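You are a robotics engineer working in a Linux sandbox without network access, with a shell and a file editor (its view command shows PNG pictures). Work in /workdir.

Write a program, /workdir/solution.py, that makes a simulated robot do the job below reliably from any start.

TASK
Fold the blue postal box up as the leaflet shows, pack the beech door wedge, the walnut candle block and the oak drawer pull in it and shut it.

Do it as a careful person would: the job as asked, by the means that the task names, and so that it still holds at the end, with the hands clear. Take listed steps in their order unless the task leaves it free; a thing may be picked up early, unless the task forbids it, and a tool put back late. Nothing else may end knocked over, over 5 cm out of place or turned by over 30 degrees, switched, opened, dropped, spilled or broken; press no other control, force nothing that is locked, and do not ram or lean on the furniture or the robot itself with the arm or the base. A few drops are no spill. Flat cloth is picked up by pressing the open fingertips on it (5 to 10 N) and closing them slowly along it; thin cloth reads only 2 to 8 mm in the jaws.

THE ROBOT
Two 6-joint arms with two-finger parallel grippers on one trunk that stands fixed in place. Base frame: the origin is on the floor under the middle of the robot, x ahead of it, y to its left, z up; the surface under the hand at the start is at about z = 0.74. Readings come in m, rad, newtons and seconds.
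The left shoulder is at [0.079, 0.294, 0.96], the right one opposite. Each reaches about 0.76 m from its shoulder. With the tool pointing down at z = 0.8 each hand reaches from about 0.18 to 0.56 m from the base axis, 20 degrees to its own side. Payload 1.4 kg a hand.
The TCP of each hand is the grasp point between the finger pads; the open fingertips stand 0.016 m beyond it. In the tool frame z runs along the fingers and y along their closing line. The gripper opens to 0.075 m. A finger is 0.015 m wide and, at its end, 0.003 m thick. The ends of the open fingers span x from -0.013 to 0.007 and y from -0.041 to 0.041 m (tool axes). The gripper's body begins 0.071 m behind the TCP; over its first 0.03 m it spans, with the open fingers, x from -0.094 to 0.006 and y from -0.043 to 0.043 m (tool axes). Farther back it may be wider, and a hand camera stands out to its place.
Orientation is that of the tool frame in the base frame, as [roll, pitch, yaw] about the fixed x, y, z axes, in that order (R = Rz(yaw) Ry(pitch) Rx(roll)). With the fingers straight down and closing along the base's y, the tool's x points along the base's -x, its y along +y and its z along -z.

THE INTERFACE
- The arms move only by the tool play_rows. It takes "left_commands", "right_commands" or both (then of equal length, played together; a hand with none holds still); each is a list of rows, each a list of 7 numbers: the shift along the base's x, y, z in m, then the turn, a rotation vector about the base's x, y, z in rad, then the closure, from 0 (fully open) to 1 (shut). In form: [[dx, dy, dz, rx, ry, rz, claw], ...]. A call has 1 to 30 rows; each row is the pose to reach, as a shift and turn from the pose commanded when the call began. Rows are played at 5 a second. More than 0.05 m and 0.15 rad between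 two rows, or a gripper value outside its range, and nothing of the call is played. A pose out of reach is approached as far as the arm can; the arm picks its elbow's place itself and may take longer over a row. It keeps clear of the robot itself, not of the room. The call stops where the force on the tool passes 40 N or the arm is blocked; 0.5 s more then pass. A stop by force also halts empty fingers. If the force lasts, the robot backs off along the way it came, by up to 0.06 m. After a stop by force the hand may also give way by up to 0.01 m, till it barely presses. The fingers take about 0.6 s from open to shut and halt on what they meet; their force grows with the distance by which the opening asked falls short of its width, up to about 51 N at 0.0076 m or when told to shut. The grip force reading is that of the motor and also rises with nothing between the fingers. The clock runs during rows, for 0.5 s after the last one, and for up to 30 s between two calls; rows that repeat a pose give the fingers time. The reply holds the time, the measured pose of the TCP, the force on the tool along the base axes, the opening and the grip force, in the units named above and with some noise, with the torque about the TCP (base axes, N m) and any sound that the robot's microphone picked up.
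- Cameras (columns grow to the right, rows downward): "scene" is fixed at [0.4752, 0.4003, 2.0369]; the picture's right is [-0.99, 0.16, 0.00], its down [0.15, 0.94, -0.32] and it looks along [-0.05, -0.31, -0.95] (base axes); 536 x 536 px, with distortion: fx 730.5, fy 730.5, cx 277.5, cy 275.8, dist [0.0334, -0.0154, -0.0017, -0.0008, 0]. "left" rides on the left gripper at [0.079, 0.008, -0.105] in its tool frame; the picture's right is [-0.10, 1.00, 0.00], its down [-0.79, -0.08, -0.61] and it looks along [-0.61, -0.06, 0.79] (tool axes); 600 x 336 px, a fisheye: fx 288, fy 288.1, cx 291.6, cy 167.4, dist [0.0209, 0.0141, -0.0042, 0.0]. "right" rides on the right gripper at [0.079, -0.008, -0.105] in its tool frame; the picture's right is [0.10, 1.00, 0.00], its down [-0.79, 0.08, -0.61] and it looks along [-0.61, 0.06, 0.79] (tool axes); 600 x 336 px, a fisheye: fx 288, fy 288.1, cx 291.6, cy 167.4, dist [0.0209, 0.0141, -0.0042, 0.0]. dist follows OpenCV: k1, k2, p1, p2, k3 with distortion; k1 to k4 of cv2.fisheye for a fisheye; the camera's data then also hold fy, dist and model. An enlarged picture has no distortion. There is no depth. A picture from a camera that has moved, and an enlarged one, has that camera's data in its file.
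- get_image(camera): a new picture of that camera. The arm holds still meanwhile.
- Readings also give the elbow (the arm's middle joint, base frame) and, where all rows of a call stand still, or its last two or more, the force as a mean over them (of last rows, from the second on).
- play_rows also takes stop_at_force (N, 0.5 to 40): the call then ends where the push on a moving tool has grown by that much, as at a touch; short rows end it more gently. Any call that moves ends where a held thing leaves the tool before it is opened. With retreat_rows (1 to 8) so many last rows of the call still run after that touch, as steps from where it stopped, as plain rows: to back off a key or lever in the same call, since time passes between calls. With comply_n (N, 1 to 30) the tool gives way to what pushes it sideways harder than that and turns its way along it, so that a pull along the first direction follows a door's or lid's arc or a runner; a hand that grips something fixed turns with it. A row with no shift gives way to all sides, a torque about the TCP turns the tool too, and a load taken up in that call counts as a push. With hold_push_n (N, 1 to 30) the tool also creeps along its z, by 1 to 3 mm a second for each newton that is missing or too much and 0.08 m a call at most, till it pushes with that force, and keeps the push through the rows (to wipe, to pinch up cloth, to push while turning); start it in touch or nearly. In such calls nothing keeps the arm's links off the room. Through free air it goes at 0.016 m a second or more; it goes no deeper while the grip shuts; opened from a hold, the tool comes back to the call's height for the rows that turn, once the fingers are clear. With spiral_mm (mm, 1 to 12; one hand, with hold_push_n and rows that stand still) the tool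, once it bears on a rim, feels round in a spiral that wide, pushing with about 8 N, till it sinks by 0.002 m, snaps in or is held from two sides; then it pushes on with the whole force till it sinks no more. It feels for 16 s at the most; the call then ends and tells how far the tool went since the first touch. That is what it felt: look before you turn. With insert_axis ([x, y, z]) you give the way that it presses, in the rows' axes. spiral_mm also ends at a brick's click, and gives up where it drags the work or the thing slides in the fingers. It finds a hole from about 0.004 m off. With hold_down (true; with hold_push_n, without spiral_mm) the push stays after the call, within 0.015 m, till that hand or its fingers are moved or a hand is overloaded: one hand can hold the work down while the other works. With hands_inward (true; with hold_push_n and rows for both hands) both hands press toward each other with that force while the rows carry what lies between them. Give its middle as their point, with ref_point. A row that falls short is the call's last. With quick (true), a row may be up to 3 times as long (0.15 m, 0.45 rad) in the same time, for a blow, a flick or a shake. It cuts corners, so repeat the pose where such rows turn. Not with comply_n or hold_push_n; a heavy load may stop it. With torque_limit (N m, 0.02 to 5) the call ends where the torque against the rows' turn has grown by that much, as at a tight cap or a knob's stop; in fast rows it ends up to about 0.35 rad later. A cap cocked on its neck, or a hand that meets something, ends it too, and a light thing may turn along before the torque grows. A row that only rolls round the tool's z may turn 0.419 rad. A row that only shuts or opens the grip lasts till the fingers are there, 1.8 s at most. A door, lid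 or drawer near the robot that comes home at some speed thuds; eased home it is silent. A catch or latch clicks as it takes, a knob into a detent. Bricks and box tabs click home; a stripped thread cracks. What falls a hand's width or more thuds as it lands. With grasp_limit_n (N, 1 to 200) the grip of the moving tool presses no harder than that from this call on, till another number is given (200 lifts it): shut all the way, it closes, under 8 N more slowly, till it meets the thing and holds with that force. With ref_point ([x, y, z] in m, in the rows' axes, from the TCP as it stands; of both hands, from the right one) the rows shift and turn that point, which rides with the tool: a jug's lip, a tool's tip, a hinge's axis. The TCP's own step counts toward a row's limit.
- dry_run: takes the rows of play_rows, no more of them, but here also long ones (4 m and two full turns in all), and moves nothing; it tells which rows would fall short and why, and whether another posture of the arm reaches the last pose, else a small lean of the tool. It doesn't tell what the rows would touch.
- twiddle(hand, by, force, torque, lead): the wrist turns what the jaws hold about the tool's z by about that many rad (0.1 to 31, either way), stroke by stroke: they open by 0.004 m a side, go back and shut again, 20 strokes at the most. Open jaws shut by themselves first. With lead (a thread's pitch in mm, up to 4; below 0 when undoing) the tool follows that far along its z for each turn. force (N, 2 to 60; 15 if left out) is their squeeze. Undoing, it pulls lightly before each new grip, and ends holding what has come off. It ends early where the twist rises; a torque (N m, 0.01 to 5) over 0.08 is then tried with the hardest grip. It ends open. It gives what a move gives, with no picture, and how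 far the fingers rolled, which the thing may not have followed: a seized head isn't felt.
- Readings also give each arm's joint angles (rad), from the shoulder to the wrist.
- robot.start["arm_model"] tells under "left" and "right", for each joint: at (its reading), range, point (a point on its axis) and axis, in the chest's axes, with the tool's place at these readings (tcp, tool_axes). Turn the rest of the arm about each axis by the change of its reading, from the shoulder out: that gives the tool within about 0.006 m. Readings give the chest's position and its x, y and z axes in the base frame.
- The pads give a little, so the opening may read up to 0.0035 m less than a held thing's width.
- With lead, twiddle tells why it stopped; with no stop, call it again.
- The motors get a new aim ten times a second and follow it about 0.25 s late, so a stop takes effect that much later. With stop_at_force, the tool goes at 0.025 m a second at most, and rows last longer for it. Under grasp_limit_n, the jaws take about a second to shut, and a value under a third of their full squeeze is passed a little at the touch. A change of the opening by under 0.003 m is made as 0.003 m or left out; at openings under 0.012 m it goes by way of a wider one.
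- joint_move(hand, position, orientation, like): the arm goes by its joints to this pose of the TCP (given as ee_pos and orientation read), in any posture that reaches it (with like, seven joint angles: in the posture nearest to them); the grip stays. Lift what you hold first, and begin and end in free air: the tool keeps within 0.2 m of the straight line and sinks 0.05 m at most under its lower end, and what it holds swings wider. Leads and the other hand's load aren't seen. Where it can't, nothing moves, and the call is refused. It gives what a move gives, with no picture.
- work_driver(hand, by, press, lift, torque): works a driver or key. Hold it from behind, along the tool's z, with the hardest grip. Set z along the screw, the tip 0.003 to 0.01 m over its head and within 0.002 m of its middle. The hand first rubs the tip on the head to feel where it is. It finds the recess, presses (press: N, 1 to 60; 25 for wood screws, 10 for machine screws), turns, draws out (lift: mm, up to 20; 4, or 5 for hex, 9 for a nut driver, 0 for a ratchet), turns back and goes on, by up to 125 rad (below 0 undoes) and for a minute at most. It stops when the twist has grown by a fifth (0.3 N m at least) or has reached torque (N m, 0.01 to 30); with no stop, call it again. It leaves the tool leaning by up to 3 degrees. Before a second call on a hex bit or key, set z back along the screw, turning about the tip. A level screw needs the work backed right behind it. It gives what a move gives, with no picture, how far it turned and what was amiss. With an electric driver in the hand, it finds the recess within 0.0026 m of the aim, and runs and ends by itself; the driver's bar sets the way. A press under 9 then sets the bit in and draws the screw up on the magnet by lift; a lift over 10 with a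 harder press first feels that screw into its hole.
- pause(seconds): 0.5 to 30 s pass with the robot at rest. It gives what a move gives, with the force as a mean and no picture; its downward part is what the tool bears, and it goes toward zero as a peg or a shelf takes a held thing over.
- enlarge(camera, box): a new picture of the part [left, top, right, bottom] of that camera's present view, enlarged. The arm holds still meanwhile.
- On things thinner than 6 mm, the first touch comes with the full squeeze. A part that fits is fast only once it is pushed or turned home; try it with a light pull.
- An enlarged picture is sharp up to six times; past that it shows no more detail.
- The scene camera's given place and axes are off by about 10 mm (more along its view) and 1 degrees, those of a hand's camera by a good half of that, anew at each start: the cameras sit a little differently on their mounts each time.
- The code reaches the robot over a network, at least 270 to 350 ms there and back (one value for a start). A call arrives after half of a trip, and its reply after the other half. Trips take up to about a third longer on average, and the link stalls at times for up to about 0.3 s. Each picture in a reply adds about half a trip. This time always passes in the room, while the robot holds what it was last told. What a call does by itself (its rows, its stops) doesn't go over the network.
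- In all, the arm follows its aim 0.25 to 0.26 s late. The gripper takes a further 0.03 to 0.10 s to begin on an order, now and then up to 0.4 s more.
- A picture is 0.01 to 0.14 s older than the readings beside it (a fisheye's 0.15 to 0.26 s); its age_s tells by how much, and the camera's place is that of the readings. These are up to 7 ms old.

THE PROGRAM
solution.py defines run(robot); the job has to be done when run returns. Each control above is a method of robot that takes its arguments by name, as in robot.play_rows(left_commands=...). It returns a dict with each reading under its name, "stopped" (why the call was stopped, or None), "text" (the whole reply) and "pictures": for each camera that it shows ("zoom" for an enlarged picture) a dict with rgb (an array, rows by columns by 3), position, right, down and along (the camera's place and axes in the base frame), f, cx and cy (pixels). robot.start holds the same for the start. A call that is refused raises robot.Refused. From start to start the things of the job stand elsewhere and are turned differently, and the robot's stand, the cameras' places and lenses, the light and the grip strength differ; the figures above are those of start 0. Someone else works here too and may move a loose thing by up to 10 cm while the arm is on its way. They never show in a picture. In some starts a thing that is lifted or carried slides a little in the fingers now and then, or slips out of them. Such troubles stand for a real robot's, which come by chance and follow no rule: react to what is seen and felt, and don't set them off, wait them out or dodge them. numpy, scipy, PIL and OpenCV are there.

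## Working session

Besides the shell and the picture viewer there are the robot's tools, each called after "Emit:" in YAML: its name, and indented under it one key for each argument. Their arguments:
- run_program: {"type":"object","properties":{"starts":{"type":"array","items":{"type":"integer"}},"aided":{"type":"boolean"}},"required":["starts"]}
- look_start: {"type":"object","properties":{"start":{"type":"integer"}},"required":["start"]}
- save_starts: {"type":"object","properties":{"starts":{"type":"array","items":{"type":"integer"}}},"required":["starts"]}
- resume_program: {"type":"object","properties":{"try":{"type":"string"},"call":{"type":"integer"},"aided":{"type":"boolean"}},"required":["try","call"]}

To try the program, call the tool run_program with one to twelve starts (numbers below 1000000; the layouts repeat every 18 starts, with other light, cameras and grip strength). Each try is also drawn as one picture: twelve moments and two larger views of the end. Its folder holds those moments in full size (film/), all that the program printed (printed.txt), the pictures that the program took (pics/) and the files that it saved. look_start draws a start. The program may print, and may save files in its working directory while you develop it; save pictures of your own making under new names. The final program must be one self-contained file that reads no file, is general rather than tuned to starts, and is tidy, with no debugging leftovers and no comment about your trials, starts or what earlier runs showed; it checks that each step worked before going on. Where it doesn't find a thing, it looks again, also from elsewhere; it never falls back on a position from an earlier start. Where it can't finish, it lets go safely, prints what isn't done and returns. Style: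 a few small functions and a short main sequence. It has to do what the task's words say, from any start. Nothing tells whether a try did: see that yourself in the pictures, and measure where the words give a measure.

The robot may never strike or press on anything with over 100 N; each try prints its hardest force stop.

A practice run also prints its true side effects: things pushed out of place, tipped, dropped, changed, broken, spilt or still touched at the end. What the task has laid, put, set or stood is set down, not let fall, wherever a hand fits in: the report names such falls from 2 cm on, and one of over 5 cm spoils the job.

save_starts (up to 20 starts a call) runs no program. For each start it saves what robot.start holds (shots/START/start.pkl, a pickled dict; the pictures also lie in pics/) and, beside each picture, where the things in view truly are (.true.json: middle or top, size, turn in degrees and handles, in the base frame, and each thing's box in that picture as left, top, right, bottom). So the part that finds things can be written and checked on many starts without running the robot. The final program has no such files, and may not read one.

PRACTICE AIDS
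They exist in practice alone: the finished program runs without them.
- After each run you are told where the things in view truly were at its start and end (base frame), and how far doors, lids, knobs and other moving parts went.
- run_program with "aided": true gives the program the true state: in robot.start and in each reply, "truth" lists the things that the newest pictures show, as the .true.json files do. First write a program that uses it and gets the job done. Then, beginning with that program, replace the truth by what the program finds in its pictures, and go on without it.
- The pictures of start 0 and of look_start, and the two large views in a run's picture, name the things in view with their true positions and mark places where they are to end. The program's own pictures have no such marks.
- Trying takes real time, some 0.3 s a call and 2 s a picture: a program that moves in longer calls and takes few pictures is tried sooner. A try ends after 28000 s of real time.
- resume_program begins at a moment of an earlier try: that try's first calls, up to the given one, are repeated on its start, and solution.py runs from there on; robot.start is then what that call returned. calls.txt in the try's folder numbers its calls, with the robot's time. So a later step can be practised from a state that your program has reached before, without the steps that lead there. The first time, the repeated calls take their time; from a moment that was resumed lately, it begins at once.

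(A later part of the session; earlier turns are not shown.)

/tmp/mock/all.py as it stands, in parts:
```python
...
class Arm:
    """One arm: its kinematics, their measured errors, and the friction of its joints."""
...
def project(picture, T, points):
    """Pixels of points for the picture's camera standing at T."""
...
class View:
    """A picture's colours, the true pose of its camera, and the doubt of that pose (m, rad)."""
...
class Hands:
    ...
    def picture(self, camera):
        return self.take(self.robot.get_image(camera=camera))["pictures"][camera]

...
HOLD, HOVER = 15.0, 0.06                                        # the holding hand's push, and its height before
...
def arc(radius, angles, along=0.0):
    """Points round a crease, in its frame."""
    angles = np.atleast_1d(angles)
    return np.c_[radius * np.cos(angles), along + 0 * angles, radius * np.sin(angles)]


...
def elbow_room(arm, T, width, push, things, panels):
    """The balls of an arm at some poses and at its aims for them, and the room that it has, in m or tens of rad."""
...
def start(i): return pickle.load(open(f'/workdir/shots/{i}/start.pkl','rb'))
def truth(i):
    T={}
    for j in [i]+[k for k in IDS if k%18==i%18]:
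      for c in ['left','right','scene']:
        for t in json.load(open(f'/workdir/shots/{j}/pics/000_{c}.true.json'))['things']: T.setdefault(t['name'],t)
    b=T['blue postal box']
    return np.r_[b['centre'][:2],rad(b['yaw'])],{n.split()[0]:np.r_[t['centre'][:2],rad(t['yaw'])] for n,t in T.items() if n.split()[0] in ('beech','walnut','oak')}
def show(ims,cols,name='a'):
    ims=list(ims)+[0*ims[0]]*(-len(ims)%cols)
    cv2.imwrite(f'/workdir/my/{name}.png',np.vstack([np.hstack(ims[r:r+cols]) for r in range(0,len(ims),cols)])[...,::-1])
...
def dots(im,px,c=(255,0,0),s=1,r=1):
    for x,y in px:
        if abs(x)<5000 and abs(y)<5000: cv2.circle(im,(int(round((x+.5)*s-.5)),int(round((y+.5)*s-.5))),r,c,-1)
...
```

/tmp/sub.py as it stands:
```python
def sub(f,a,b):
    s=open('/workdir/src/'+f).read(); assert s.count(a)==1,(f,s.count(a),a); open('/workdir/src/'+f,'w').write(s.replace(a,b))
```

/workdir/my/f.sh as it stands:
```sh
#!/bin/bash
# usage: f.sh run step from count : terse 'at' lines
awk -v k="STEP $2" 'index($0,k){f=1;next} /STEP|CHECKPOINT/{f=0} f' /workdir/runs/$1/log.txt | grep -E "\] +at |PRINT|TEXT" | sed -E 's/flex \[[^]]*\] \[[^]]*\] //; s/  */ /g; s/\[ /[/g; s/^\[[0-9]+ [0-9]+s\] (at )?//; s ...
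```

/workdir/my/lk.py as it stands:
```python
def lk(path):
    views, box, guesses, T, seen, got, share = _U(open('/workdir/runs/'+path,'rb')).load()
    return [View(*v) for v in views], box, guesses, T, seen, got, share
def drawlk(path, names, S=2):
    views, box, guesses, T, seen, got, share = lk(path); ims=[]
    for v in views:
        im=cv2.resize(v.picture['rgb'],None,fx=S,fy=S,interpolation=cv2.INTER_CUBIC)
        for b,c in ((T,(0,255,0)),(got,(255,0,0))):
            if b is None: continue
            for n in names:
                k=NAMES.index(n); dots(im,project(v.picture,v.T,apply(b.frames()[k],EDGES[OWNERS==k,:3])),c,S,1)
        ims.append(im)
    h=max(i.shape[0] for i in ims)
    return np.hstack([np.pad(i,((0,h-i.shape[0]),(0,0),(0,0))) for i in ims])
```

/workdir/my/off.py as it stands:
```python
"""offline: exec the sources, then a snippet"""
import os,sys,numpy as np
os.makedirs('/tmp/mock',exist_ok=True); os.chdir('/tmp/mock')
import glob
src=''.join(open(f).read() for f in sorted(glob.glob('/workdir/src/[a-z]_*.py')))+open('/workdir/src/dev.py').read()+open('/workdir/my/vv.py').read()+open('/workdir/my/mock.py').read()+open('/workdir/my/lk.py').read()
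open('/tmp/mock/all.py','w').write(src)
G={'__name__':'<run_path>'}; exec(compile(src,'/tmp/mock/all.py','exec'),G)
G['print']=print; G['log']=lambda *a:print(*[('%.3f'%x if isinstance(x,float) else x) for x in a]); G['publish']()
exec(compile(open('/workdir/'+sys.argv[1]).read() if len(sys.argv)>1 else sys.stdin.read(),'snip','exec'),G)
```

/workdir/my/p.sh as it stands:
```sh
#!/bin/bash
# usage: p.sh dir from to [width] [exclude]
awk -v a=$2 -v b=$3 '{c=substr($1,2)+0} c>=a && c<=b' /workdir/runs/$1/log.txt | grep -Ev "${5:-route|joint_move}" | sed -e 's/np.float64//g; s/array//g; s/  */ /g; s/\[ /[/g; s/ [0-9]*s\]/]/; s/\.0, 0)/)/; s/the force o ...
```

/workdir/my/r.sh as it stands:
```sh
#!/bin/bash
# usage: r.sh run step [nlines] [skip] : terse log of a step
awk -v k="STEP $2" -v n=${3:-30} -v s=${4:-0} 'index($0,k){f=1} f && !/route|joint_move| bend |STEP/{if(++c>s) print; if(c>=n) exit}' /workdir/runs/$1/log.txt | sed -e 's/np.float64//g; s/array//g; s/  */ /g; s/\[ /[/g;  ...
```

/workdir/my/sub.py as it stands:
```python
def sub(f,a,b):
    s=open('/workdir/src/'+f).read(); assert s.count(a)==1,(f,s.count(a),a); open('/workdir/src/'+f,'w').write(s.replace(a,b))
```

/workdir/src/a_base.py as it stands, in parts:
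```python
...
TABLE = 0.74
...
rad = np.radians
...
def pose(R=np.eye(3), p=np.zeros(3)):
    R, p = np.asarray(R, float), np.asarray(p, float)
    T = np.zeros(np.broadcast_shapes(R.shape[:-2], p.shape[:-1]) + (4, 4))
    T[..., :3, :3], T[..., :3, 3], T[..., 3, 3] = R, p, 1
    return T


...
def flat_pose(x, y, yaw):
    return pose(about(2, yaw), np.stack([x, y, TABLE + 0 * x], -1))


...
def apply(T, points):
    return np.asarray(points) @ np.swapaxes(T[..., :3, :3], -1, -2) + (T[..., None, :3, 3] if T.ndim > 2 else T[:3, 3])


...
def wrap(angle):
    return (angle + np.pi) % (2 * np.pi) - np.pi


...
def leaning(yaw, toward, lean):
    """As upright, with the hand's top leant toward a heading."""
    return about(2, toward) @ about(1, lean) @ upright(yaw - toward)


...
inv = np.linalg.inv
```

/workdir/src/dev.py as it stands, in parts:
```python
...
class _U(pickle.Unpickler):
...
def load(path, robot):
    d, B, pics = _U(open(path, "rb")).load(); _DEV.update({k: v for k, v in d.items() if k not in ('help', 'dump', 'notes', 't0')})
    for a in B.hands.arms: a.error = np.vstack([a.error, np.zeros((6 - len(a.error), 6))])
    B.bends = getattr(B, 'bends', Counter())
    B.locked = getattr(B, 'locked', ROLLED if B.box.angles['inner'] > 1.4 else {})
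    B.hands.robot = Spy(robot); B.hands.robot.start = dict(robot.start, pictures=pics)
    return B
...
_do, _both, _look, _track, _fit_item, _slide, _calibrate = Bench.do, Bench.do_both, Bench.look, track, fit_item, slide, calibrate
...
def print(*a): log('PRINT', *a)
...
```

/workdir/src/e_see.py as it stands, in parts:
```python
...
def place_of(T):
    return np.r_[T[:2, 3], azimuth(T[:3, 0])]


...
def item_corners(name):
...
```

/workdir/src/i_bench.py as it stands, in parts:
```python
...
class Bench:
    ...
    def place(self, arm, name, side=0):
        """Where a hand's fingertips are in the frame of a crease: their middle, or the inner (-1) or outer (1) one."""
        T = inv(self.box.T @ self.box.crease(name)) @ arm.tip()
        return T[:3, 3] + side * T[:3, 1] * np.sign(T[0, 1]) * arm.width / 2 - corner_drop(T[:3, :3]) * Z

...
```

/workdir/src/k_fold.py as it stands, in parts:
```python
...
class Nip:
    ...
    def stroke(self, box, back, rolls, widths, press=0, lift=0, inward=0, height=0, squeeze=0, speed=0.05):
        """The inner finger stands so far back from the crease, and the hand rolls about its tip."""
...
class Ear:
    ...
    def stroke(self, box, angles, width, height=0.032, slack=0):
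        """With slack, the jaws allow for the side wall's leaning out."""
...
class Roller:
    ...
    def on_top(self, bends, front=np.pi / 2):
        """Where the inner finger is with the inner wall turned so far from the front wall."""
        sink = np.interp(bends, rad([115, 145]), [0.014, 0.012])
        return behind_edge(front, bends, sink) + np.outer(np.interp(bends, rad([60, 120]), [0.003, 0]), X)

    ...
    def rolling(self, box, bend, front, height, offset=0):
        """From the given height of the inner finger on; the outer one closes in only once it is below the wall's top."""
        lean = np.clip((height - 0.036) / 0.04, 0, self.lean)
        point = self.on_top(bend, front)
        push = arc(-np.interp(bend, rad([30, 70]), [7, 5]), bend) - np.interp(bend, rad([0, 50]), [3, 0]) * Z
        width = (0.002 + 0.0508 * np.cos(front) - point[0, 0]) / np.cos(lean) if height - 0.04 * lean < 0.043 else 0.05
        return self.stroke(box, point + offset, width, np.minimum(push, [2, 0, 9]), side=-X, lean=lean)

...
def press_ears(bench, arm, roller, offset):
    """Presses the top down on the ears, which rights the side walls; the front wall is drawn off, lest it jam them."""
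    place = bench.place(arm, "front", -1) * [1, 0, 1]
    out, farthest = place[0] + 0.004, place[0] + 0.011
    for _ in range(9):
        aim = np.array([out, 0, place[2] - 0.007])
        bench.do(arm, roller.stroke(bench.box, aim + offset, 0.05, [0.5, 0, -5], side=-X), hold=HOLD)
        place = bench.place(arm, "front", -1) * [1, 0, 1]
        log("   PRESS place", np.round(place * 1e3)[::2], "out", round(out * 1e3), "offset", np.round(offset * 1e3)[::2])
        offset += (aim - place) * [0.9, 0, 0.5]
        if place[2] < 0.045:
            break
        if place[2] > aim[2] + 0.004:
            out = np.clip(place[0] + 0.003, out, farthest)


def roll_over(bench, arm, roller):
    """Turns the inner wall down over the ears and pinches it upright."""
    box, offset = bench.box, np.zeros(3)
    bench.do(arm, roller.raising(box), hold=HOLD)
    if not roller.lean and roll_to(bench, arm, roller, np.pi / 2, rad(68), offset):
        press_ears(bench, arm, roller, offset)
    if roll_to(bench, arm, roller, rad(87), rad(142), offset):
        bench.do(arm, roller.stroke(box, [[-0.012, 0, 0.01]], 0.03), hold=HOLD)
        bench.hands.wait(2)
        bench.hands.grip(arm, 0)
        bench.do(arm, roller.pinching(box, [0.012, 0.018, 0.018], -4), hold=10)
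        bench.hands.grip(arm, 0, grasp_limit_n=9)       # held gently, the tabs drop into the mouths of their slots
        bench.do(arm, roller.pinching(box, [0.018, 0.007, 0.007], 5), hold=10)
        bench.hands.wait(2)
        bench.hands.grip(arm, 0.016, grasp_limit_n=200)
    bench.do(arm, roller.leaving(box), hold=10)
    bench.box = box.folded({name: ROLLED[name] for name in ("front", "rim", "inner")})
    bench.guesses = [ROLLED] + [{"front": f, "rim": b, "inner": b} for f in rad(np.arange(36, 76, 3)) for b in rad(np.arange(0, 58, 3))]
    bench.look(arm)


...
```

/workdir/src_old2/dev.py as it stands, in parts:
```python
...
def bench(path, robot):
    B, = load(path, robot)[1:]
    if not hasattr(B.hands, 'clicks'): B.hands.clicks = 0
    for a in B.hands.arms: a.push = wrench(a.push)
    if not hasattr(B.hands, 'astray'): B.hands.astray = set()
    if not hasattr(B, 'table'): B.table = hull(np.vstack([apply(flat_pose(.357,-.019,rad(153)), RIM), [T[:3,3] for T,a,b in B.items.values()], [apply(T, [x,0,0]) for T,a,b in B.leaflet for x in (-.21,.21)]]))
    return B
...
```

```bash
cd /workdir; for s in 0 2 3 5 6 7 9 10 12 14 16; do echo -n "$s: "; for k in 1 2 3; do grep "CHECKPOINT $k " runs/068_start$s/log.txt | grep -oE '(side.|frontE.)=[0-9]*' | sed 's/side/s/; s/frontE/e/' | tr '\n' ' '; echo -n '| '; done; grep -c 'click home' runs/068_start$s/log.txt; done; my/f.sh 068_start16 4 1 48 76 | sed -E 's/ fE.=[0-9]+//g; s/ o\[[^]]*\]//' | tr '\n' '|'; echo; grep -B1 -A7 'NIP side+ [34]' runs/068_start10/log.txt | cut -c1-150 | sed 's/flex \[[^]]*\] \[[^]]*\] //'
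```

```text
0: s+=82 s-=81 | s+=81 e+=90 s-=81 e-=92 | s+=81 e+=90 s-=81 e-=92 | 0
2: s+=82 s-=82 | s+=83 e+=91 s-=80 e-=92 | s+=83 e+=91 s-=80 e-=92 | 0
3: s+=84 s-=81 | s+=84 e+=92 s-=82 e-=91 | s+=84 e+=92 s-=82 e-=91 | 0
5: s+=83 e+=1 s-=82 | s+=83 e+=88 s-=80 e-=88 | s+=83 e+=88 s-=80 e-=88 | 0
6: s+=84 e+=1 s-=81 e-= | s+=84 e+=89 s-=80 e-=92 | s+=84 e+=89 s-=80 e-=92 | 1
7: s+=81 s-=78 | s+=82 e+=92 s-=78 e-=89 | s+=82 e+=92 s-=78 e-=89 | 0
9: s+=81 e+= s-=83 | s+=81 e+=86 s-=84 e-=91 | s+=81 e+=86 s-=84 e-=91 | 1
10: s+=77 s-=82 | s+=78 e+=91 s-=82 e-=90 | s+=78 e+=91 s-=83 e-=90 | 5
12: s+=80 e+= s-=81 e-= | s+=81 e+=91 s-=82 e-=88 | s+=81 e+=91 s-=82 e-=88 | 0
14: s+=83 e+=1 s-=81 e-= | s+=83 e+=87 s-=82 e-=89 | s+=83 e+=87 s-=81 e-=90 | 0
16: s+=82 s-=80 | s+=83 e+=89 s-=64 e-=90 | s+=83 e+=89 s-=64 e-=90 | 2
[-103 99] F[-3 0] w45 f=87 rim=6 i=5|[-76 88] F[-4 3] w51 f=94 rim=21 i=14 s+=82|[-67 71] F[-1 7] w51 f=93 rim=50 s-=72|[-71 67] F[3 8] w51 f=90 rim=58 s-=74|[-71 63] F[3 10] w51 f=89 rim=64 s+=83 s-=76|[-70 60] F[3 10] w51 rim=68 s+=84 s-=79|[-69 57] F[3 10] w51 f=90 rim=70 s+=85 s-=81|[-68 54] F[4 12] w51 f=91 rim=71 s-=83|[-69 47] F[4 10] w51 f=90 rim=82 s+=89 s-=92|[-69 46] F[5 15] w51 |[-69 45] F[5 16] w51|[-70 44] F[4 18] w51 |[-71 44] F[6 19] w52 |[-71 44] F[2 17] w51|[-71 44] F[2 22] w51 rim=83|[-71 44] F[2 21] w51 |[-71 44] F[1 22] w51 |[-71 44] F[1 21] w51|[-71 44] F[1 21] w51 |[-71 44] F[1 22] w51 |[-71 43] F[1 21] w51|[-71 43] F[1 21] w51 |[-71 43] F[2 21] w51 |[-71 43] F[1 21] w51 |[-81 93] F[-1 -4] w70 f=51 rim=48 i=1 s-=80|PRINT|[-56 65] F[-2 9] w47 f=91 rim=33 i=-3|[-92 47] F[-3 7] f=44 rim=40 i=-1|[-91 32] F[-5 7] w45 f=45 rim=48 i=0|[-99 27] F[-7 9] w30 f=48 rim=64 i=3|[-83 44] F[-1 2] w3 f=87 rim=8 i=0|[-83 40] F[0 26] w3 f=85 rim=11 i=-2|[-89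 95] F[-1 -5] w70 f=47 rim=33 i=2|PRINT|[-78 89] F[-4 -2] w45 f=86 rim=43|[-62 66] F[-2 5] w51 f=91 rim=60 i=12 s-=83|[-64 56] F[1 6] w51 f=89 rim=74 s+=86 s-=86|[-66 49] F[3 6] w51 f=87 rim=85 s+=88 s-=88|[-67 41] F[2 6] w51 rim=94 i=13 s+=91 s-=90|[-71 33] F[4 7] w34 f=88 rim=98 i=30|TEXT ['stopped in row 3 (left hand): the held thing left the tool; the comma|[-71 33] F[0 2] w27 rim=97 i=38|[-75 19] F[3 6] w27 f=89 rim=98 i=59|[-68 18] F[-2 4] w30 rim=96 i=51 s+=90|[-78 22] F[2 -5] w8 f=90 rim=71.0 i=109.2 s+=88 s-=88|[-78 17] F[2 13] w9 rim=74.4 i=105.9|TEXT ["left hand out of reach, approached as far as the arm can: row 1 (row |[-86 91] F[0 -3] w70 rim=76.8 i=102.1 s+=89? s-=89|
[74 141s] look share 0.69 0.4s moved 1 err 0.4 2.1 0.1  | 
[74 141s] NIP side+ 30 12 2 dig 3 toward -0.28 far 0.33 pitch 0
[75 147s]   at [100   5  -2] off [ 5  5 -3] F [ 5  1 27] w65 box=(388, -122, 150.0, 0)
[76 151s]   at [84  4 10] off [-4  4 -8] F [ 4  4 24] w42 side+=91
[77 154s]   at [103   0  28] off [1 0 0] F [-1  1 -3] w74 side+=47
[79 154s] look share 0.68 0.3s moved 3 err 0.7 2.0 -0.0  | 
[79 154s] NIP side+ 47 12 2 dig 3 toward -0.29 far 0.33 pitch 0
[80 160s]   at [90  6 -2] off [ 4  6 -3] F [ 5  2 26] w63 side+=48 box=(386, -121, 150.0, 0)
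[81 164s]   at [67  5  4] off [ 5  5 -4] F [ 8  4 25] w24 side+=131
[83 180s]   at [90  0 27] off [ 1  0 -1] F [ 0  0 -4] w74 side+=78
[85 180s] look share 0.61 0.3s moved 2 err 0.4 1.5 0.1  | 
[86 183s] plan ['side-'] 0.017 right p[-99.  40.  58.] cam 90 lean 0 to -180
[86 183s] route 0 0.896 0.000
[89 185s] look share 0.73 0.1s moved 1 err 0.6 0.2 0.1  | 
```

```bash
cd /workdir; PYTHONPATH=my python3 - <<'E'
from sub import sub
sub('k_fold.py','''        """Where the inner finger is with the inner wall turned so far from the front wall."""
        sink = np.interp(bends, rad([115, 145]), [0.014, 0.012])''','''        """Where the inner finger is with the inner wall turned so far: at first near the rim, whose crease has to give first."""
        sink = np.interp(bends, rad([100, 125, 145]), [0.029, 0.017, 0.012])''')
sub('k_fold.py','''arc(-np.interp(bend, rad([30, 70]), [7, 5]), bend)''','''arc(-np.interp(bend, rad([30, 70, 125]), [8.5, 7, 5]), bend)''')
sub('k_fold.py','''np.minimum(push, [2, 0, 9]), side=-X, lean=lean)''','''np.minimum(push, [2, 0, 9]), 0.04, -X, lean)''')
sub('k_fold.py','''roller.stroke(bench.box, aim + offset, 0.05, [0.5, 0, -5], side=-X)''','''roller.stroke(bench.box, aim + offset, 0.05, [0.5, 0, -7], 0.04, -X)''')
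sub('k_fold.py','''aim = np.array([out, 0, place[2] - 0.007])''','''aim = np.array([out, 0, place[2] - 0.006])''')
sub('k_fold.py','''    out, farthest = place[0] + 0.004, place[0] + 0.011''','''    out, farthest = min(place[0] + 0.003, -0.018), -0.015''')
sub('k_fold.py','''        if place[2] > aim[2] + 0.004:''','''        if place[2] > aim[2] + 0.0035:''')
sub('k_fold.py','''roller.stroke(box, [[-0.012, 0, 0.01]], 0.03), hold=HOLD)''','''roller.stroke(box, [[-0.012, 0, 0.01]], 0.03, -3 * Z), hold=HOLD)''')
E
my/r.sh 068_start2 7 75 0 130 | grep -v 'item err' | cut -c1-125 | head -60
```

```text
[418] refit oak [0. -0.75 0. ] [0.85]
[418] carry oak -0.114 right 1 [-19. -1. 12.] [0.77 -0.11 -0.63]
[418] draw oak [-0.116 0.031 0. ] 0.016 [0.3 -0.17 -0.94]
[421] refit oak [-1.5 0. -2.985] [0.39 0.35]
[423] refit oak [4.5 21.75 -13.43] [0. 0.41]
[425] look 0.83 0.0s moved 1 err -0.2 0.9 0.2 | wing+=92
[427] in box oak 0.170
[427] item oak [0.36 0.07 0. ]
[428] spot oak [0.648 0.189 1.204] 0.848
[428] carry oak -0.114 right 1 [-19. -1. 12.] [0.77 -0.11 -0.63]
[428] draw oak [-0.116 0.031 0. ] 0.026 [0.34 -0. -0.94]
[431] refit oak [9. 23.25 0. ] [0.61 0.15]
[433] refit oak [7.5 -21. -22.384] [0. 0.35]
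[435] look 0.83 0.0s moved 0 err -0.1 1.0 0.2 | 
[437] in box oak 0.183
[437] item oak [0.36 0.07 0. ]
[438] spot oak [0.648 0.189 1.204] 0.847
[438] carry oak -0.114 right 1 [-19. -1. 12.] [0.77 -0.11 -0.63]
[438] draw oak [-0.116 0.031 0. ] 0.026 [0.34 -0. -0.94]
[441] refit oak [9. 23.25 0. ] [0.68 0.23]
[443] refit oak [-16.5 9. -10.446] [0. 0.33]
[445] look 0.82 0.0s moved 0 err -0.1 0.9 0.2 | 
[447] in box oak 0.218
[447] item oak [0.36 0.03 0. ]
[448] spot oak [0.648 0.19 1.204] 0.852
[448] carry oak -0.115 right 1 [-19. -1. 12.] [0.77 -0.11 -0.63]
[448] draw oak [-0.116 0.031 0. ] 0.018 [0.33 -0.09 -0.94]
[451] refit oak [-1.5 -2.25 0. ] [0.46 0.24]
[456] refit oak [-17.249 3.752 19.399] [0. 0.28]
[458] look 0.83 0.0s moved 0 err 0.1 0.9 0.2 | 
[460] in box oak 0.205
[460] item oak [0.22 0.14 0.01]
[461] spot oak [0.623 0.198 1.204] 0.428
[461] carry oak -0.021 left 1 [37. -1. 12.] [0.77 -0.11 -0.63]
[461] draw oak [-0.116 -0.031 0. ] 0.019 [0.33 -0.09 -0.94]
[464] refit oak [16.5 -6.75 -16.415] [0.17 0.19]
[466] refit oak [22.5 3.75 -17.907] [0.2 0.17]
[468] look 0.83 0.1s moved 0 err -0.1 0.9 0.2 | 
[470] in box oak 0.197
[470] item oak [0.24 0.1 0. ]
[471] spot oak [0.7 0.187 1.257] 0.437
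[471] carry oak -0.316 right 1 [-19. -1. 12.] [0.77 -0.11 -0.63]
[471] draw oak [-0.2 0. 0. ] 0.014 [0.57 -0. -0.82]
[474] refit oak [2.25 7.5 -2.985] [0.46 0.42]
[479] refit oak [-22.5 6. 4.477] [0. 0.19]
[481] look 0.83 0.0s moved 0 err -0.1 1.0 0.2 | 
[483] in box oak 0.169
[483] item oak [0.35 0.05 0.01]
[484] spot oak [0.678 0.2 1.204] 0.775
[484] carry oak -0.226 left 1 [37. -1. 12.] [0.77 -0.11 -0.63]
```

```bash
cd /workdir; my/r.sh 068_start2 7 400 0 130 | grep -E 'item err|TEXT|PRINT|held|SLIDE' | sed 's/ item err//' | tr '\n' '|' | cut -c1-2500; python3 my/off.py <<'E'
def drawit(path):
    views,name,middle,span,taken,T,r=_U(open('/workdir/runs/'+path,'rb')).load(); ims=[]
    for v in views:
        v=View(*v); im=v.picture['rgb'].copy()
        for P,c in ((T,(0,255,0)),(r[0],(255,0,0))): dots(im,project(v.picture,v.T,apply(P,item_corners(name))),c,1,2)
        ims.append(cv2.resize(im,(int(im.shape[1]*336/im.shape[0]),336)))
    return np.hstack(ims)
ims=[drawit('068_start2/item_%04d.pkl'%k) for k in (421,431,464,474)]
show(ims,2)
E
```

```text
[418] oak [2. 1. -180.] [(0.754, 0)]|[421] oak [2. -1. 177.] [(0.754, 0)]|[423] oak [-20. -3. 167.] [(0.754, 0)]|[427] oak [157. -83. -113.] [(0.754, 0)]|[428] oak [1. 1. -180.] [(0.754, 0)]|[431] oak [-24. 1. -180.] [(0.754, 0)]|[433] oak [-7. 15. 158.] [(0.754, 0)]|[437] oak [163. -84. -105.] [(0.754, 0)]|[438] oak [1. 1. -180.] [(0.754, 0)]|[441] oak [-24. 1. -180.] [(0.754, 0)]|[443] oak [-26. -18. 170.] [(0.754, 0)]|[447] oak [164. -85. -107.] [(0.754, 0)]|[448] oak [1. 1. -180.] [(0.754, 0)]|[451] oak [4. 0. -180.] [(0.754, 0)]|[456] oak [25. -112. -157.] [(0.751, 90)]|[460] oak [163. -50. -113.] [(0.751, 90)]|[461] oak [3. -2. -177.] [(0.751, 90)]|[464] oak [22. -60. 164.] [(0.751, 90)]|[466] oak [10. -59.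 162.] [(0.751, 90)]|[470] oak [183. -138. -105.] [(0.751, 90)]|[471] oak [3. -3. -177.] [(0.751, 90)]|[474] oak [-4. -3. -180.] [(0.751, 90)]|[479] oak [67. -187. -176.] [(0.754, 180)]|[483] oak [181. -114. -108.] [(0.754, 180)]|[484] oak [-0. -1. 179.] [(0.754, 180)]|[487] oak [7. -3. -179.] [(0.754, 180)]|[489] oak [8. -4. -179.] [(0.754, 180)]|[493] oak [177. -111. -114.] [(0.754, 180)]|[494] oak [-1. -2. -179.] [(0.754, 180)]|[497] oak [1. -4. 178.] [(0.754, 180)]|[497] PRINT the oak piece doesn't get into the box|[502] oak [-0. -1. 179.] [(0.754, 180)]|[505] oak [-9. -2. 178.] [(0.754, 180)]|[507] oak [-8. -1. 179.] [(0.754, 180)]|[511] oak [181. -114. -108.] [(0.754, 180)]|[512] oak [-0. -1. 179.] [(0.754, 180)]|[515] oak [1. -2. 179.] [(0.754, 180)]|[520] oak [79. -162. -158.] [(0.754, 180)]|[524] oak [176. -111. -115.] [(0.754, 180)]|[525] oak [-1. -1. 179.] [(0.754, 180)]|[528] oak [-9. -1. 179.] [(0.754, 180)]|[533] oak [60. -146. 178.] [(0.751, 90)]|[537] oak [175. -98. -111.] [(0.751, 90)]|[538] oak [0. 1. -179.] [(0.751, 90)]|[541] oak [9. 13. -166.] [(0.751, 90)]|[543] oak [-12. 8. -161.] [(0.751, 90)]|[547] oak [167. -100. -111.] [(0.751, 90)]|[548] oak [0. 2. -179.] [(0.751, 90)]|[551] oak [1. -3. 179.] [(0.751, 90)]|[553] oak [-2. -2. 175.] [(0.751, 90)]|[557] oak [209. -237. -33.] [(0.751, 90)]|[558] oak [0. 2. 179.] [(0.751, 90)]|[561] oak [-6. -1. -176.] [(0.751, 90)]|[563] oak [-13. -2. -173.] [(0.751, 90)]|[567] oak [175. -98. -111.] [(0.751, 90)]|[568] oak [0. 1. -179.] [(0.751, 90)]|[571] oak [1. 14. -163.] [(0.751, 90)]|[573] oak [-17. -4. 161.] [(0.751, 90)]|[577] oak [175. -99. -109.] [(0.751, 90)]|[578] oak [-2. 1. -179.] [(0.751, 90)]|[581] oak [1. -2. 176.] [(0.751, 90)]|[581] PRINT the oak piece doesn't get into the 
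```

View /workdir/my/a.png

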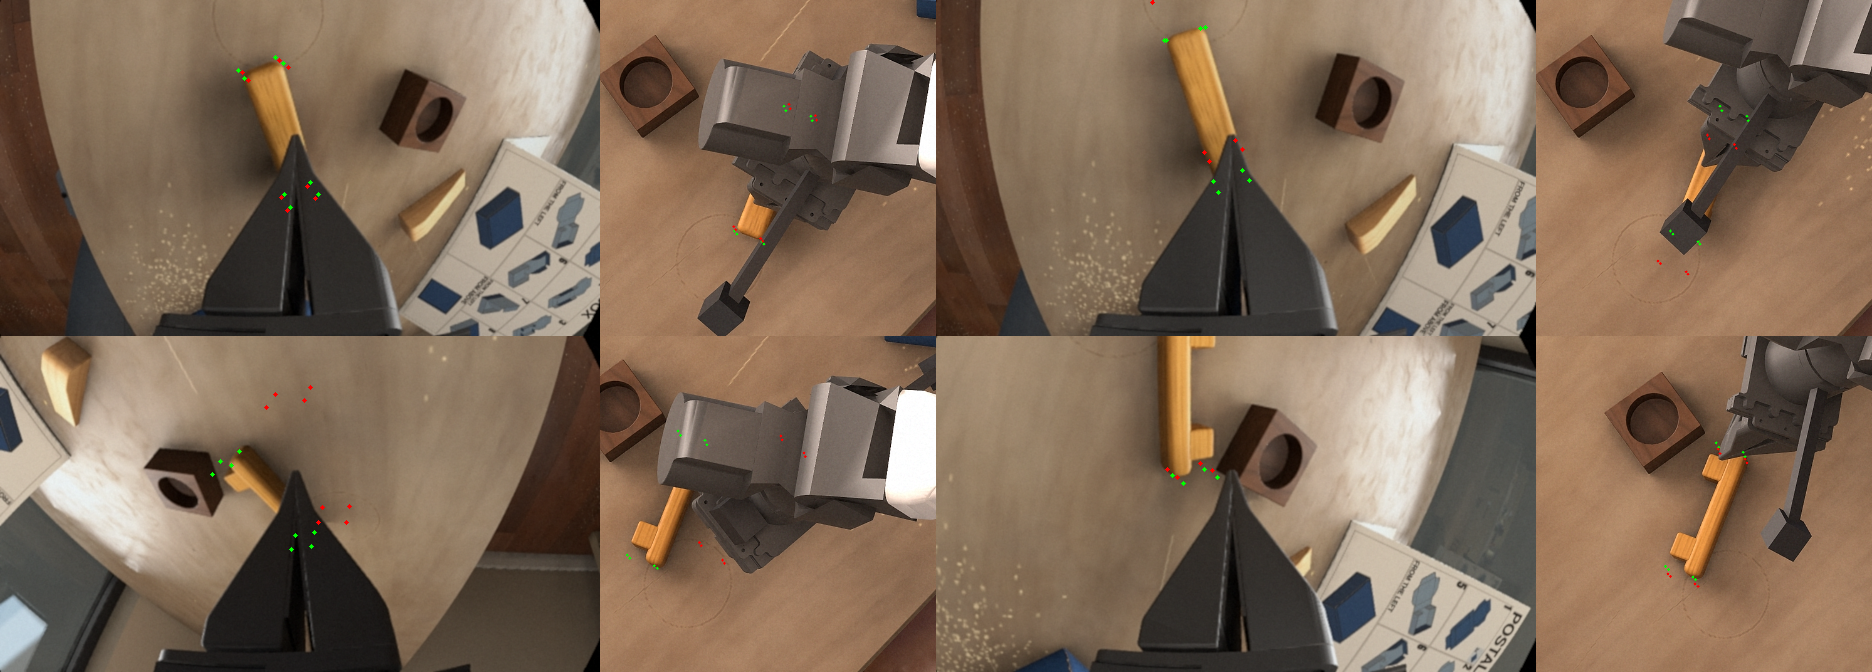

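```bash
cd /workdir; my/p.sh 068_start12 440 560 125 'route|joint_move|plan|in box|item (oak|beech|walnut)' | sed 's/ item err//' | head -75
```

```text
[447] oak [0. 2. 180.] [(0.757, 0)]
[447] refit oak [0.755 7.501 0. ] [0.94 0.12]
[447] CHECKPOINT 7 call 447 real 1664 front=90 rim=82.9 inner=96.2 back=39 flap=52? side+=89 wing+=96 backE+=91 frontE+=90 si
[447] STEP 8 packing the door wedge
[448] beech [0. -1. -0.] [(0.754, 0)]
[448] refit beech [0.75 0. 0. ] [0.81]
[448] carry beech -0.012 right -1 [-23. -0. 9.] [0.77 -0. -0.64]
[448] draw beech [-0.141 -0.141 0. ] 0.013 [0.77 0.45 -0.45]
[451] beech [0. 0. -0.] [(0.754, 0)]
[451] refit beech [0. 0.75 0. ] [0.31 0.78]
[456] beech [11. -0. 0.] [(0.754, 0)]
[456] refit beech [5.251 6.751 1.492] [0.62 0.58]
[456] carry beech -0.009 right -1 [-26. -0. 7.] [0.5 -0. -0.87]
[456] SLIDE from [0.482 -0.089 162.969] to [0.5 -0.12 162.969]
[458] beech [0. -1. 0.] [(0.754, 0)]
[458] refit beech [-10.5 -2.25 0. ] [0.8]
[459] walnut [1. -0. 90.] [(0.754, 0)]
[459] refit walnut [0. 0. 0.] [0.88]
[462] look 0.63 0.1s moved 55 err 0.7 0.2 0.2 | back=40 box=(472, -100, 152)
[462] PRINT the box has been moved
[466] LOOK 0.69 0.0s moved 2 err -0.6 1.1 0.5 back:-8 flap:+8 | 
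[467] beech [0. -1. 0.] [(0.754, 0)]
[467] refit beech [0. 0. 0.] [0.8]
[467] carry beech 0.007 right -1 [-11. -0. 6.] [0.34 -0. -0.94]
[470] beech [2. -0. 0.] [(0.754, 0)]
[470] refit beech [1.5 0.75 0. ] [0.65 0.36]
[473] held 31.200
[476] LOOK 0.53 0.1s moved 2 err -1.0 -0.7 0.4 back:-9 | 
[484] beech [7. -1. 1.] [(0.757, 0)]
[484] refit beech [1.497 2.247 0. ] [0.92 0.22]
[484] CHECKPOINT 8 call 484 real 1783 front=90 rim=82.9 inner=96.2 back=40 flap=52? side+=89 wing+=96? backE+=91 frontE+=90 s
[484] STEP 9 packing the candle block
[485] walnut [1. -0. 90.] [(0.754, 0)]
[485] refit walnut [0. 0. 0.] [0.89]
[485] carry walnut -0.038 right -1 [2. -4. 11.] [0.13 0.64 -0.75]
[485] draw walnut [-0.173 0.1 0. ] 0.018 [0.68 0.18 -0.71]
[488] walnut [-0. -0. 88.] [(0.754, 0)]
[488] refit walnut [0.75 1.5 -1.492] [0.69 0.62]
[493] walnut [-19. -169. 96.] [(0.767, 90)]
[493] refit walnut [-18.005 6. 11.938] [0.17 0.1 ]
[495] LOOK 0.66 0.0s moved 3 err -0.7 0.9 0.1 back:-9 flap:+9 | back=39 box=(471, -101, 153)
[497] walnut [53. -108. -93.] [(0.767, 90)]
[498] walnut [3. -9. 89.] [(0.767, 90)]
[498] spot walnut [0.639 -0.014 -0.419] 0.433
[498] carry walnut -0.001 left -1 [21. -0. 9.] [0.77 -0. -0.64]
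[501] walnut [-2. -12. 74.] [(0.767, 90)]
[501] refit walnut [-0.75 6. -14.923] [0.38 0.35]
[503] walnut [-2. -15. 74.] [(0.767, 90)]
[503] refit walnut [-3. 6.75 -14.923] [0.29 0.35]
[505] LOOK 0.66 0.0s moved 0 err -0.7 0.8 0.1 back:-9 flap:+10 | 
[507] walnut [54. -109. -94.] [(0.767, 90)]
[508] walnut [3. -9. 89.] [(0.767, 90)]
[508] spot walnut [0.639 -0.014 -0.419] 0.448
[508] carry walnut -0.001 left -1 [21. -0. 9.] [0.77 -0. -0.64]
[511] walnut [5. 16. 81.] [(0.767, 90)]
[511] refit walnut [22.5 -11.25 -7.461] [0.46 0.41]
[513] walnut [5. 14. 80.] [(0.767, 90)]
[513] refit walnut [-1.5 0.75 -1.492] [0.45 0.41]
[515] LOOK 0.65 0.0s moved 0 err -0.7 0.8 0.1 back:-9 flap:+10 | 
[517] walnut [53. -108. -93.] [(0.767, 90)]
[518] walnut [4. -10. 90.] [(0.767, 90)]
[518] spot walnut [0.638 -0.014 -0.393] 0.446
[518] carry walnut -0.001 left -1 [21. -0. 9.] [0.77 -0. -0.64]
[521] walnut [3. 13. 77.] [(0.767, 90)]
[521] refit walnut [21. -8.25 -13.43] [0.49 0.37]
[523] walnut [4. 15. 77.] [(0.767, 90)]
[523] refit walnut [1.5 -1.5 0. ] [0.48 0.33]
[523] carry walnut -0.005 left -1 [9. -0. 9.] [0.77 -0. -0.64]
[526] walnut [1. 18. 84.] [(0.767, 90)]
[526] refit walnut [4.5 1.5 7.461] [0.52 0.16]
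[529] held 53.300
[532] look 0.59 0.1s moved 1 err -1.3 -0.0 0.1 | 
[540] walnut [1. -13. 92.] [(0.77, 90)]
[540] refit walnut [-22.5 8.254 7.461] [0.12 0.38]
[542] look 0.63 0.0s moved 7 err -0.5 1.3 0.3 back:-7 flap:+6 | back=37 backE+=85 box=(468, -103, 154)
```

```bash
cd /workdir; python3 my/off.py <<'E'
for i in range(18):
    out=[]
    for j in (i,i+18,i+36):
        if j==22: continue
        s=start(j); b,it=truth(j); feet=[Arm(s,side).foot[:2] for side in ('left','right')]
        row=[]
        for n in ('oak','beech','walnut'):
            if n not in it: row.append('-'); continue
            d=[it[n][:2]-f for f in feet]; k=np.argmin(np.linalg.norm(d,axis=1))
            row.append('%.0f/%.0f'%(np.linalg.norm(d[k])*100, abs(np.degrees(wrap(2*(it[n][2]-np.arctan2(d[k][1],d[k][0])))/2))))
        out.append(' '.join(row))
    print(i,' | '.join(out[:2]))
E
```

```text
0 61/44 59/33 46/0 | 61/44 59/33 46/0
1 48/73 64/51 47/47 | 48/73 64/51 47/47
2 59/80 72/33 71/38 | 59/80 72/33 71/38
3 48/37 69/23 60/1 | 48/37 69/23 60/1
4 32/67 55/33 41/11 | 32/67 55/33 41/11
5 29/16 53/26 41/89 | 29/16 53/26 41/89
6 51/55 61/55 67/48 | 51/55 61/55 67/48
7 36/10 66/43 52/45 | 36/10 66/43 52/45
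8 45/25 60/1 38/71 | 45/25 60/1 38/71
9 36/50 40/4 58/85 | 36/50 40/4 58/85
10 54/11 47/59 71/4 | 54/11 47/59 71/4
11 73/15 73/89 65/69 | 73/15 73/89 65/69
12 54/65 71/3 69/41 | 54/65 71/3 69/41
13 67/58 47/55 47/58 | 67/58 47/55 47/58
14 59/54 47/27 41/24 | 59/54 47/27 41/24
15 47/51 67/63 57/37 | 47/51 67/63 57/37
16 53/14 62/47 67/24 | 53/14 62/47 67/24
17 56/31 64/5 64/49 | 56/31 64/5 64/49
```

```bash
cd /workdir; grep -il 'tipped\|side effect' runs/068_start2/* 2>/dev/null | head; ls runs/068_start2 | grep -v 'pkl' | head; python3 my/off.py <<'E'
s=start(0); a=Arm(s,'left'); print(a.links, a.reach, a.range.T, a.crook)
for yaw,nm in ((np.pi,'camera down'),(0,'camera up'),(np.pi/2,'rolled')):
  for z in (0.008,0.02,0.028):
    row=[]
    for L in (20,30,40,45,50,55,58,63,68,73):
        r=np.arange(0.5,0.8,0.002); T=pose(leaning(yaw+0*r,np.pi+0*r,rad(L)+0*r), np.c_[a.foot[0]+r, a.foot[1]+0*r, TABLE+z+0*r])
        room=elbow_room(a,T,0.04*(yaw!=np.pi/2),0*Z,[],[])[3]; ok=room>-0.002
        row.append('%d:%s'%(L,'%.0f'%(r[ok].max()*1e3) if ok.any() else '-'))
    print(nm,z,' '.join(row))
ims=[]
for p in ('068_start2/item_0474.pkl','068_start2/item_0487.pkl','068_start12/item_0488.pkl','068_start12/item_0501.pkl'):
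    views,name,middle,span,taken,T,r=_U(open('/workdir/runs/'+p,'rb')).load(); v=View(*views[0]); x,y=project(v.picture,v.T,T[:3,3]+0.014*Z).astype(int)
    im=np.pad(v.picture['rgb'],((100,100),(100,100),(0,0)))[y:y+200,x:x+200]; ims.append(cv2.resize(im,None,fx=2,fy=2,interpolation=cv2.INTER_CUBIC))
show(ims,4)
E
```

```text
calls.txt
film
film.png
log.txt
pics
printed.txt
solution.py
[0.02  0.264 0.252 0.074] [0.044 0.    0.184] [[-2.583 -1.536  0.035 -1.536  0.035 -2.059]
 [ 3.019  2.059  3.054  1.536  3.107  2.059]] 0.24033272083898471
camera down 0.008 20:574 30:618 40:662 45:680 50:698 55:- 58:- 63:- 68:- 73:-
camera down 0.02 20:572 30:618 40:660 45:680 50:698 55:716 58:724 63:- 68:- 73:-
camera down 0.028 20:572 30:618 40:660 45:680 50:698 55:716 58:724 63:- 68:- 73:-
camera up 0.008 20:- 30:- 40:- 45:- 50:- 55:- 58:- 63:- 68:- 73:-
camera up 0.02 20:- 30:- 40:- 45:- 50:- 55:- 58:- 63:- 68:- 73:-
camera up 0.028 20:- 30:- 40:- 45:- 50:- 55:- 58:- 63:- 68:- 73:-
rolled 0.008 20:614 30:656 40:694 45:710 50:724 55:734 58:740 63:748 68:754 73:-
rolled 0.02 20:614 30:656 40:694 45:710 50:724 55:736 58:742 63:750 68:756 73:758
rolled 0.028 20:612 30:656 40:694 45:710 50:724 55:738 58:744 63:752 68:758 73:760
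```

View /workdir/my/a.png

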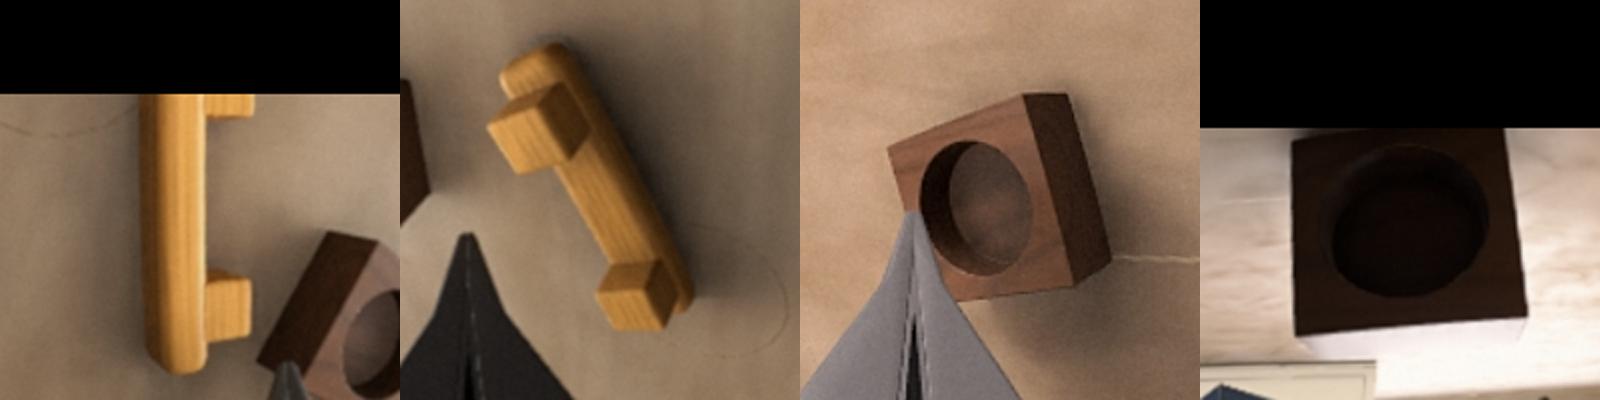

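```bash
cd /workdir; python3 my/off.py <<'E'
import glob,time
def masked(v,lim,bright):
    grey=np.uint8((np.abs(v.hue)<lim)&(v.colours[1]<bright))
    grey=cv2.morphologyEx(grey,cv2.MORPH_OPEN,np.ones((5,5)))
    grey=cv2.dilate(grey,np.ones((3,3)))>0
    v.yellow[grey]=np.nan; v.brown[grey]=np.nan
    return v
rows=[]
for f in sorted(glob.glob('/workdir/runs/06[5-8]_*/item_*.pkl')):
    try: views,name,middle,span,taken,T,r=_U(open(f,'rb')).load()
    except Exception: continue
    if T is None or len(views)<2 or span[0]>0.03: continue
    e0=place_of(inv(T)@flat_pose(*middle))
    if np.hypot(*e0[:2])>0.02: continue
    if ('068_start2' in f and int(f[-8:-4])>455) or ('068_start12' in f and int(f[-8:-4])>490): continue
    row=[f[14:-4],name]
    for lim,br in ((0,0),(0.07,110),(0.07,255),(0.1,140)):
        P,m=_fit_item([masked(View(*v),lim,br) for v in views],name,middle,span)
        e=place_of(inv(T)@P); row.append((np.hypot(*e[:2])*1e3,max(m)))
    rows.append(row)
print(len(rows))
A=np.array([r[2:] for r in rows])
for k in range(4): print(k,'err>4',(A[:,k,0]>4).sum(),'err>8',(A[:,k,0]>8).sum(),'match<.45',(A[:,k,1]<.45).sum(),'<.55',(A[:,k,1]<.55).sum(),'median',np.median(A[:,k],0))
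for r in rows:
    if any(e>5 or m<.5 for e,m in r[2:]): print(r[0],r[1],' '.join('%.0f/%.2f'%x for x in r[2:]))
E
```

```text
128
0 err>4 43 err>8 20 match<.45 7 <.55 19 median [2.826 0.717]
1 err>4 43 err>8 20 match<.45 4 <.55 12 median [2.609 0.732]
2 err>4 41 err>8 15 match<.45 5 <.55 13 median [2.596 0.732]
3 err>4 47 err>8 21 match<.45 6 <.55 12 median [2.7  0.73]
066_start1/item_0520 beech 10/0.61 10/0.61 10/0.61 10/0.61
066_start1/item_0525 beech 12/0.63 12/0.63 12/0.63 12/0.63
066_start1/item_0527 beech 12/0.63 12/0.63 12/0.63 12/0.63
066_start1/item_0545 beech 11/0.62 11/0.62 11/0.62 11/0.62
066_start1/item_0547 beech 12/0.62 12/0.62 12/0.62 12/0.62
066_start1/item_0550 beech 11/0.66 11/0.66 11/0.66 11/0.66
066_start1/item_0582 walnut 7/0.81 5/0.72 5/0.72 5/0.73
066_start11/item_0405 oak 5/0.44 5/0.56 5/0.64 5/0.64
066_start11/item_0407 oak 5/0.45 6/0.52 5/0.64 5/0.64
066_start11/item_0437 oak 13/0.56 9/0.59 24/0.58 9/0.59
066_start11/item_0439 oak 11/0.54 9/0.59 26/0.57 9/0.59
066_start11/item_0442 oak 10/0.47 4/0.61 4/0.61 4/0.61
066_start11/item_0456 oak 2/0.69 2/0.69 1/0.42 2/0.69
066_start11/item_0548 walnut 2/0.38 1/0.49 1/0.49 2/0.53
066_start15/item_0461 oak 6/0.75 3/0.76 5/0.77 3/0.76
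066_start15/item_0479 beech 1/0.48 1/0.55 1/0.67 0/0.64
066_start15/item_0484 beech 22/0.10 20/0.20 23/0.17 11/0.36
066_start15/item_0524 walnut 13/0.67 12/0.70 15/0.53 12/0.70
066_start3/item_0474 beech 5/0.74 5/0.74 3/0.74 5/0.74
066_start3/item_0507 walnut 1/0.49 1/0.49 1/0.49 7/0.55
066_start4/item_0423 oak 2/0.84 9/0.69 3/0.85 9/0.69
066_start4/item_0441 beech 5/0.59 6/0.57 7/0.56 3/0.61
066_start4/item_0476 walnut 1/0.39 1/0.41 1/0.41 1/0.41
066_start8/item_0486 beech 7/0.45 7/0.45 7/0.45 7/0.45
066_start8/item_0504 walnut 5/0.97 5/0.97 5/0.97 5/0.97
068_start0/item_0429 oak 6/0.80 7/0.84 7/0.84 7/0.84
068_start0/item_0443 oak 8/0.93 5/0.93 6/0.93 5/0.93
068_start12/item_0433 oak 6/0.78 2/0.87 1/0.86 1/0.86
068_start12/item_0456 beech 11/0.62 11/0.62 11/0.62 11/0.62
068_start12/item_0484 beech 7/0.92 8/0.96 8/0.96 8/0.96
068_start16/item_0482 oak 5/0.81 6/0.81 6/0.83 5/0.81
068_start16/item_0495 oak 2/0.80 1/0.81 7/0.91 2/0.83
068_start16/item_0499 beech 1/0.49 1/0.49 1/0.49 1/0.49
068_start16/item_0531 walnut 11/0.47 14/0.55 10/0.51 14/0.50
068_start16/item_0533 walnut 10/0.48 11/0.57 5/0.52 11/0.49
068_start16/item_0536 walnut 6/0.54 11/0.67 5/0.63 11/0.66
068_start16/item_0538 walnut 10/0.61 11/0.65 4/0.65 11/0.64
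068_start16/item_0541 walnut 12/0.63 13/0.52 3/0.64 12/0.53
068_start16/item_0555 walnut 5/0.49 7/0.55 7/0.55 4/0.32
068_start2/item_0421 oak 2/0.39 3/0.62 3/0.62 3/0.73
068_start2/item_0423 oak 20/0.41 20/0.41 20/0.41 11/0.37
068_start2/item_0431 oak 24/0.61 14/0.64 14/0.64 14/0.64
068_start2/item_0441 oak 24/0.68 1/0.79 1/0.79 4/0.72
068_start2/item_0451 oak 4/0.46 4/0.68 4/0.68 3/0.70
068_start3/item_0402 oak 6/0.81 6/0.81 6/0.81 6/0.81
068_start3/item_0448 beech 5/0.82 5/0.82 5/0.82 5/0.82
068_start3/item_0466 walnut 3/0.57 9/0.73 9/0.73 9/0.73
068_start5/item_0408 oak 3/0.80 2/0.83 2/0.85 5/0.73
068_start5/item_0426 beech 4/0.48 4/0.50 3/0.49 9/0.44
068_start5/item_0440 beech 7/0.96 7/0.97 3/0.88 7/0.97
068_start5/item_0474 walnut 3/0.69 2/0.67 2/0.67 5/0.68
068_start7/item_0468 walnut 7/0.60 7/0.60 7/0.60 7/0.61
```

```bash
cd /workdir; cat >> my/lk.py <<'E'
def drawit(path,fit=None,S=1.5,h=100):
    views,name,middle,span,taken,T,r=_U(open('/workdir/runs/'+path,'rb')).load(); ims=[]
    P=r[0] if fit is None else fit([View(*v) for v in views],name,middle,span)
    for v in views:
        v=View(*v); im=v.picture['rgb'].copy()
        if v.picture.get('model')=='fisheye':
            x,y=project(v.picture,v.T,T[:3,3]+0.014*Z).astype(int).clip(0,[600,336]); off=np.array([x-h,y-h]); k=S
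            im=np.pad(im,((h,h),(h,h),(0,0)))[y:y+2*h,x:x+2*h]
        else: off=0; k=2*h*S/536
        im=cv2.resize(im,(int(2*h*S),)*2,interpolation=cv2.INTER_AREA)
        for Q,c in ((T,(0,255,0)),(P,(255,0,0))): dots(im,project(v.picture,v.T,apply(Q,item_corners(name)))-off,c,k,2)
        ims.append(im)
    return np.hstack(ims)
E
python3 my/off.py <<'E'
show([drawit(p+'.pkl') for p in ('066_start1/item_0520','068_start12/item_0456','066_start15/item_0524','068_start16/item_0531','068_start7/item_0468','066_start11/item_0437','068_start0/item_0429','068_start3/item_0402','068_start0/item_0443')],3)
E
```

```text
(no output)
```

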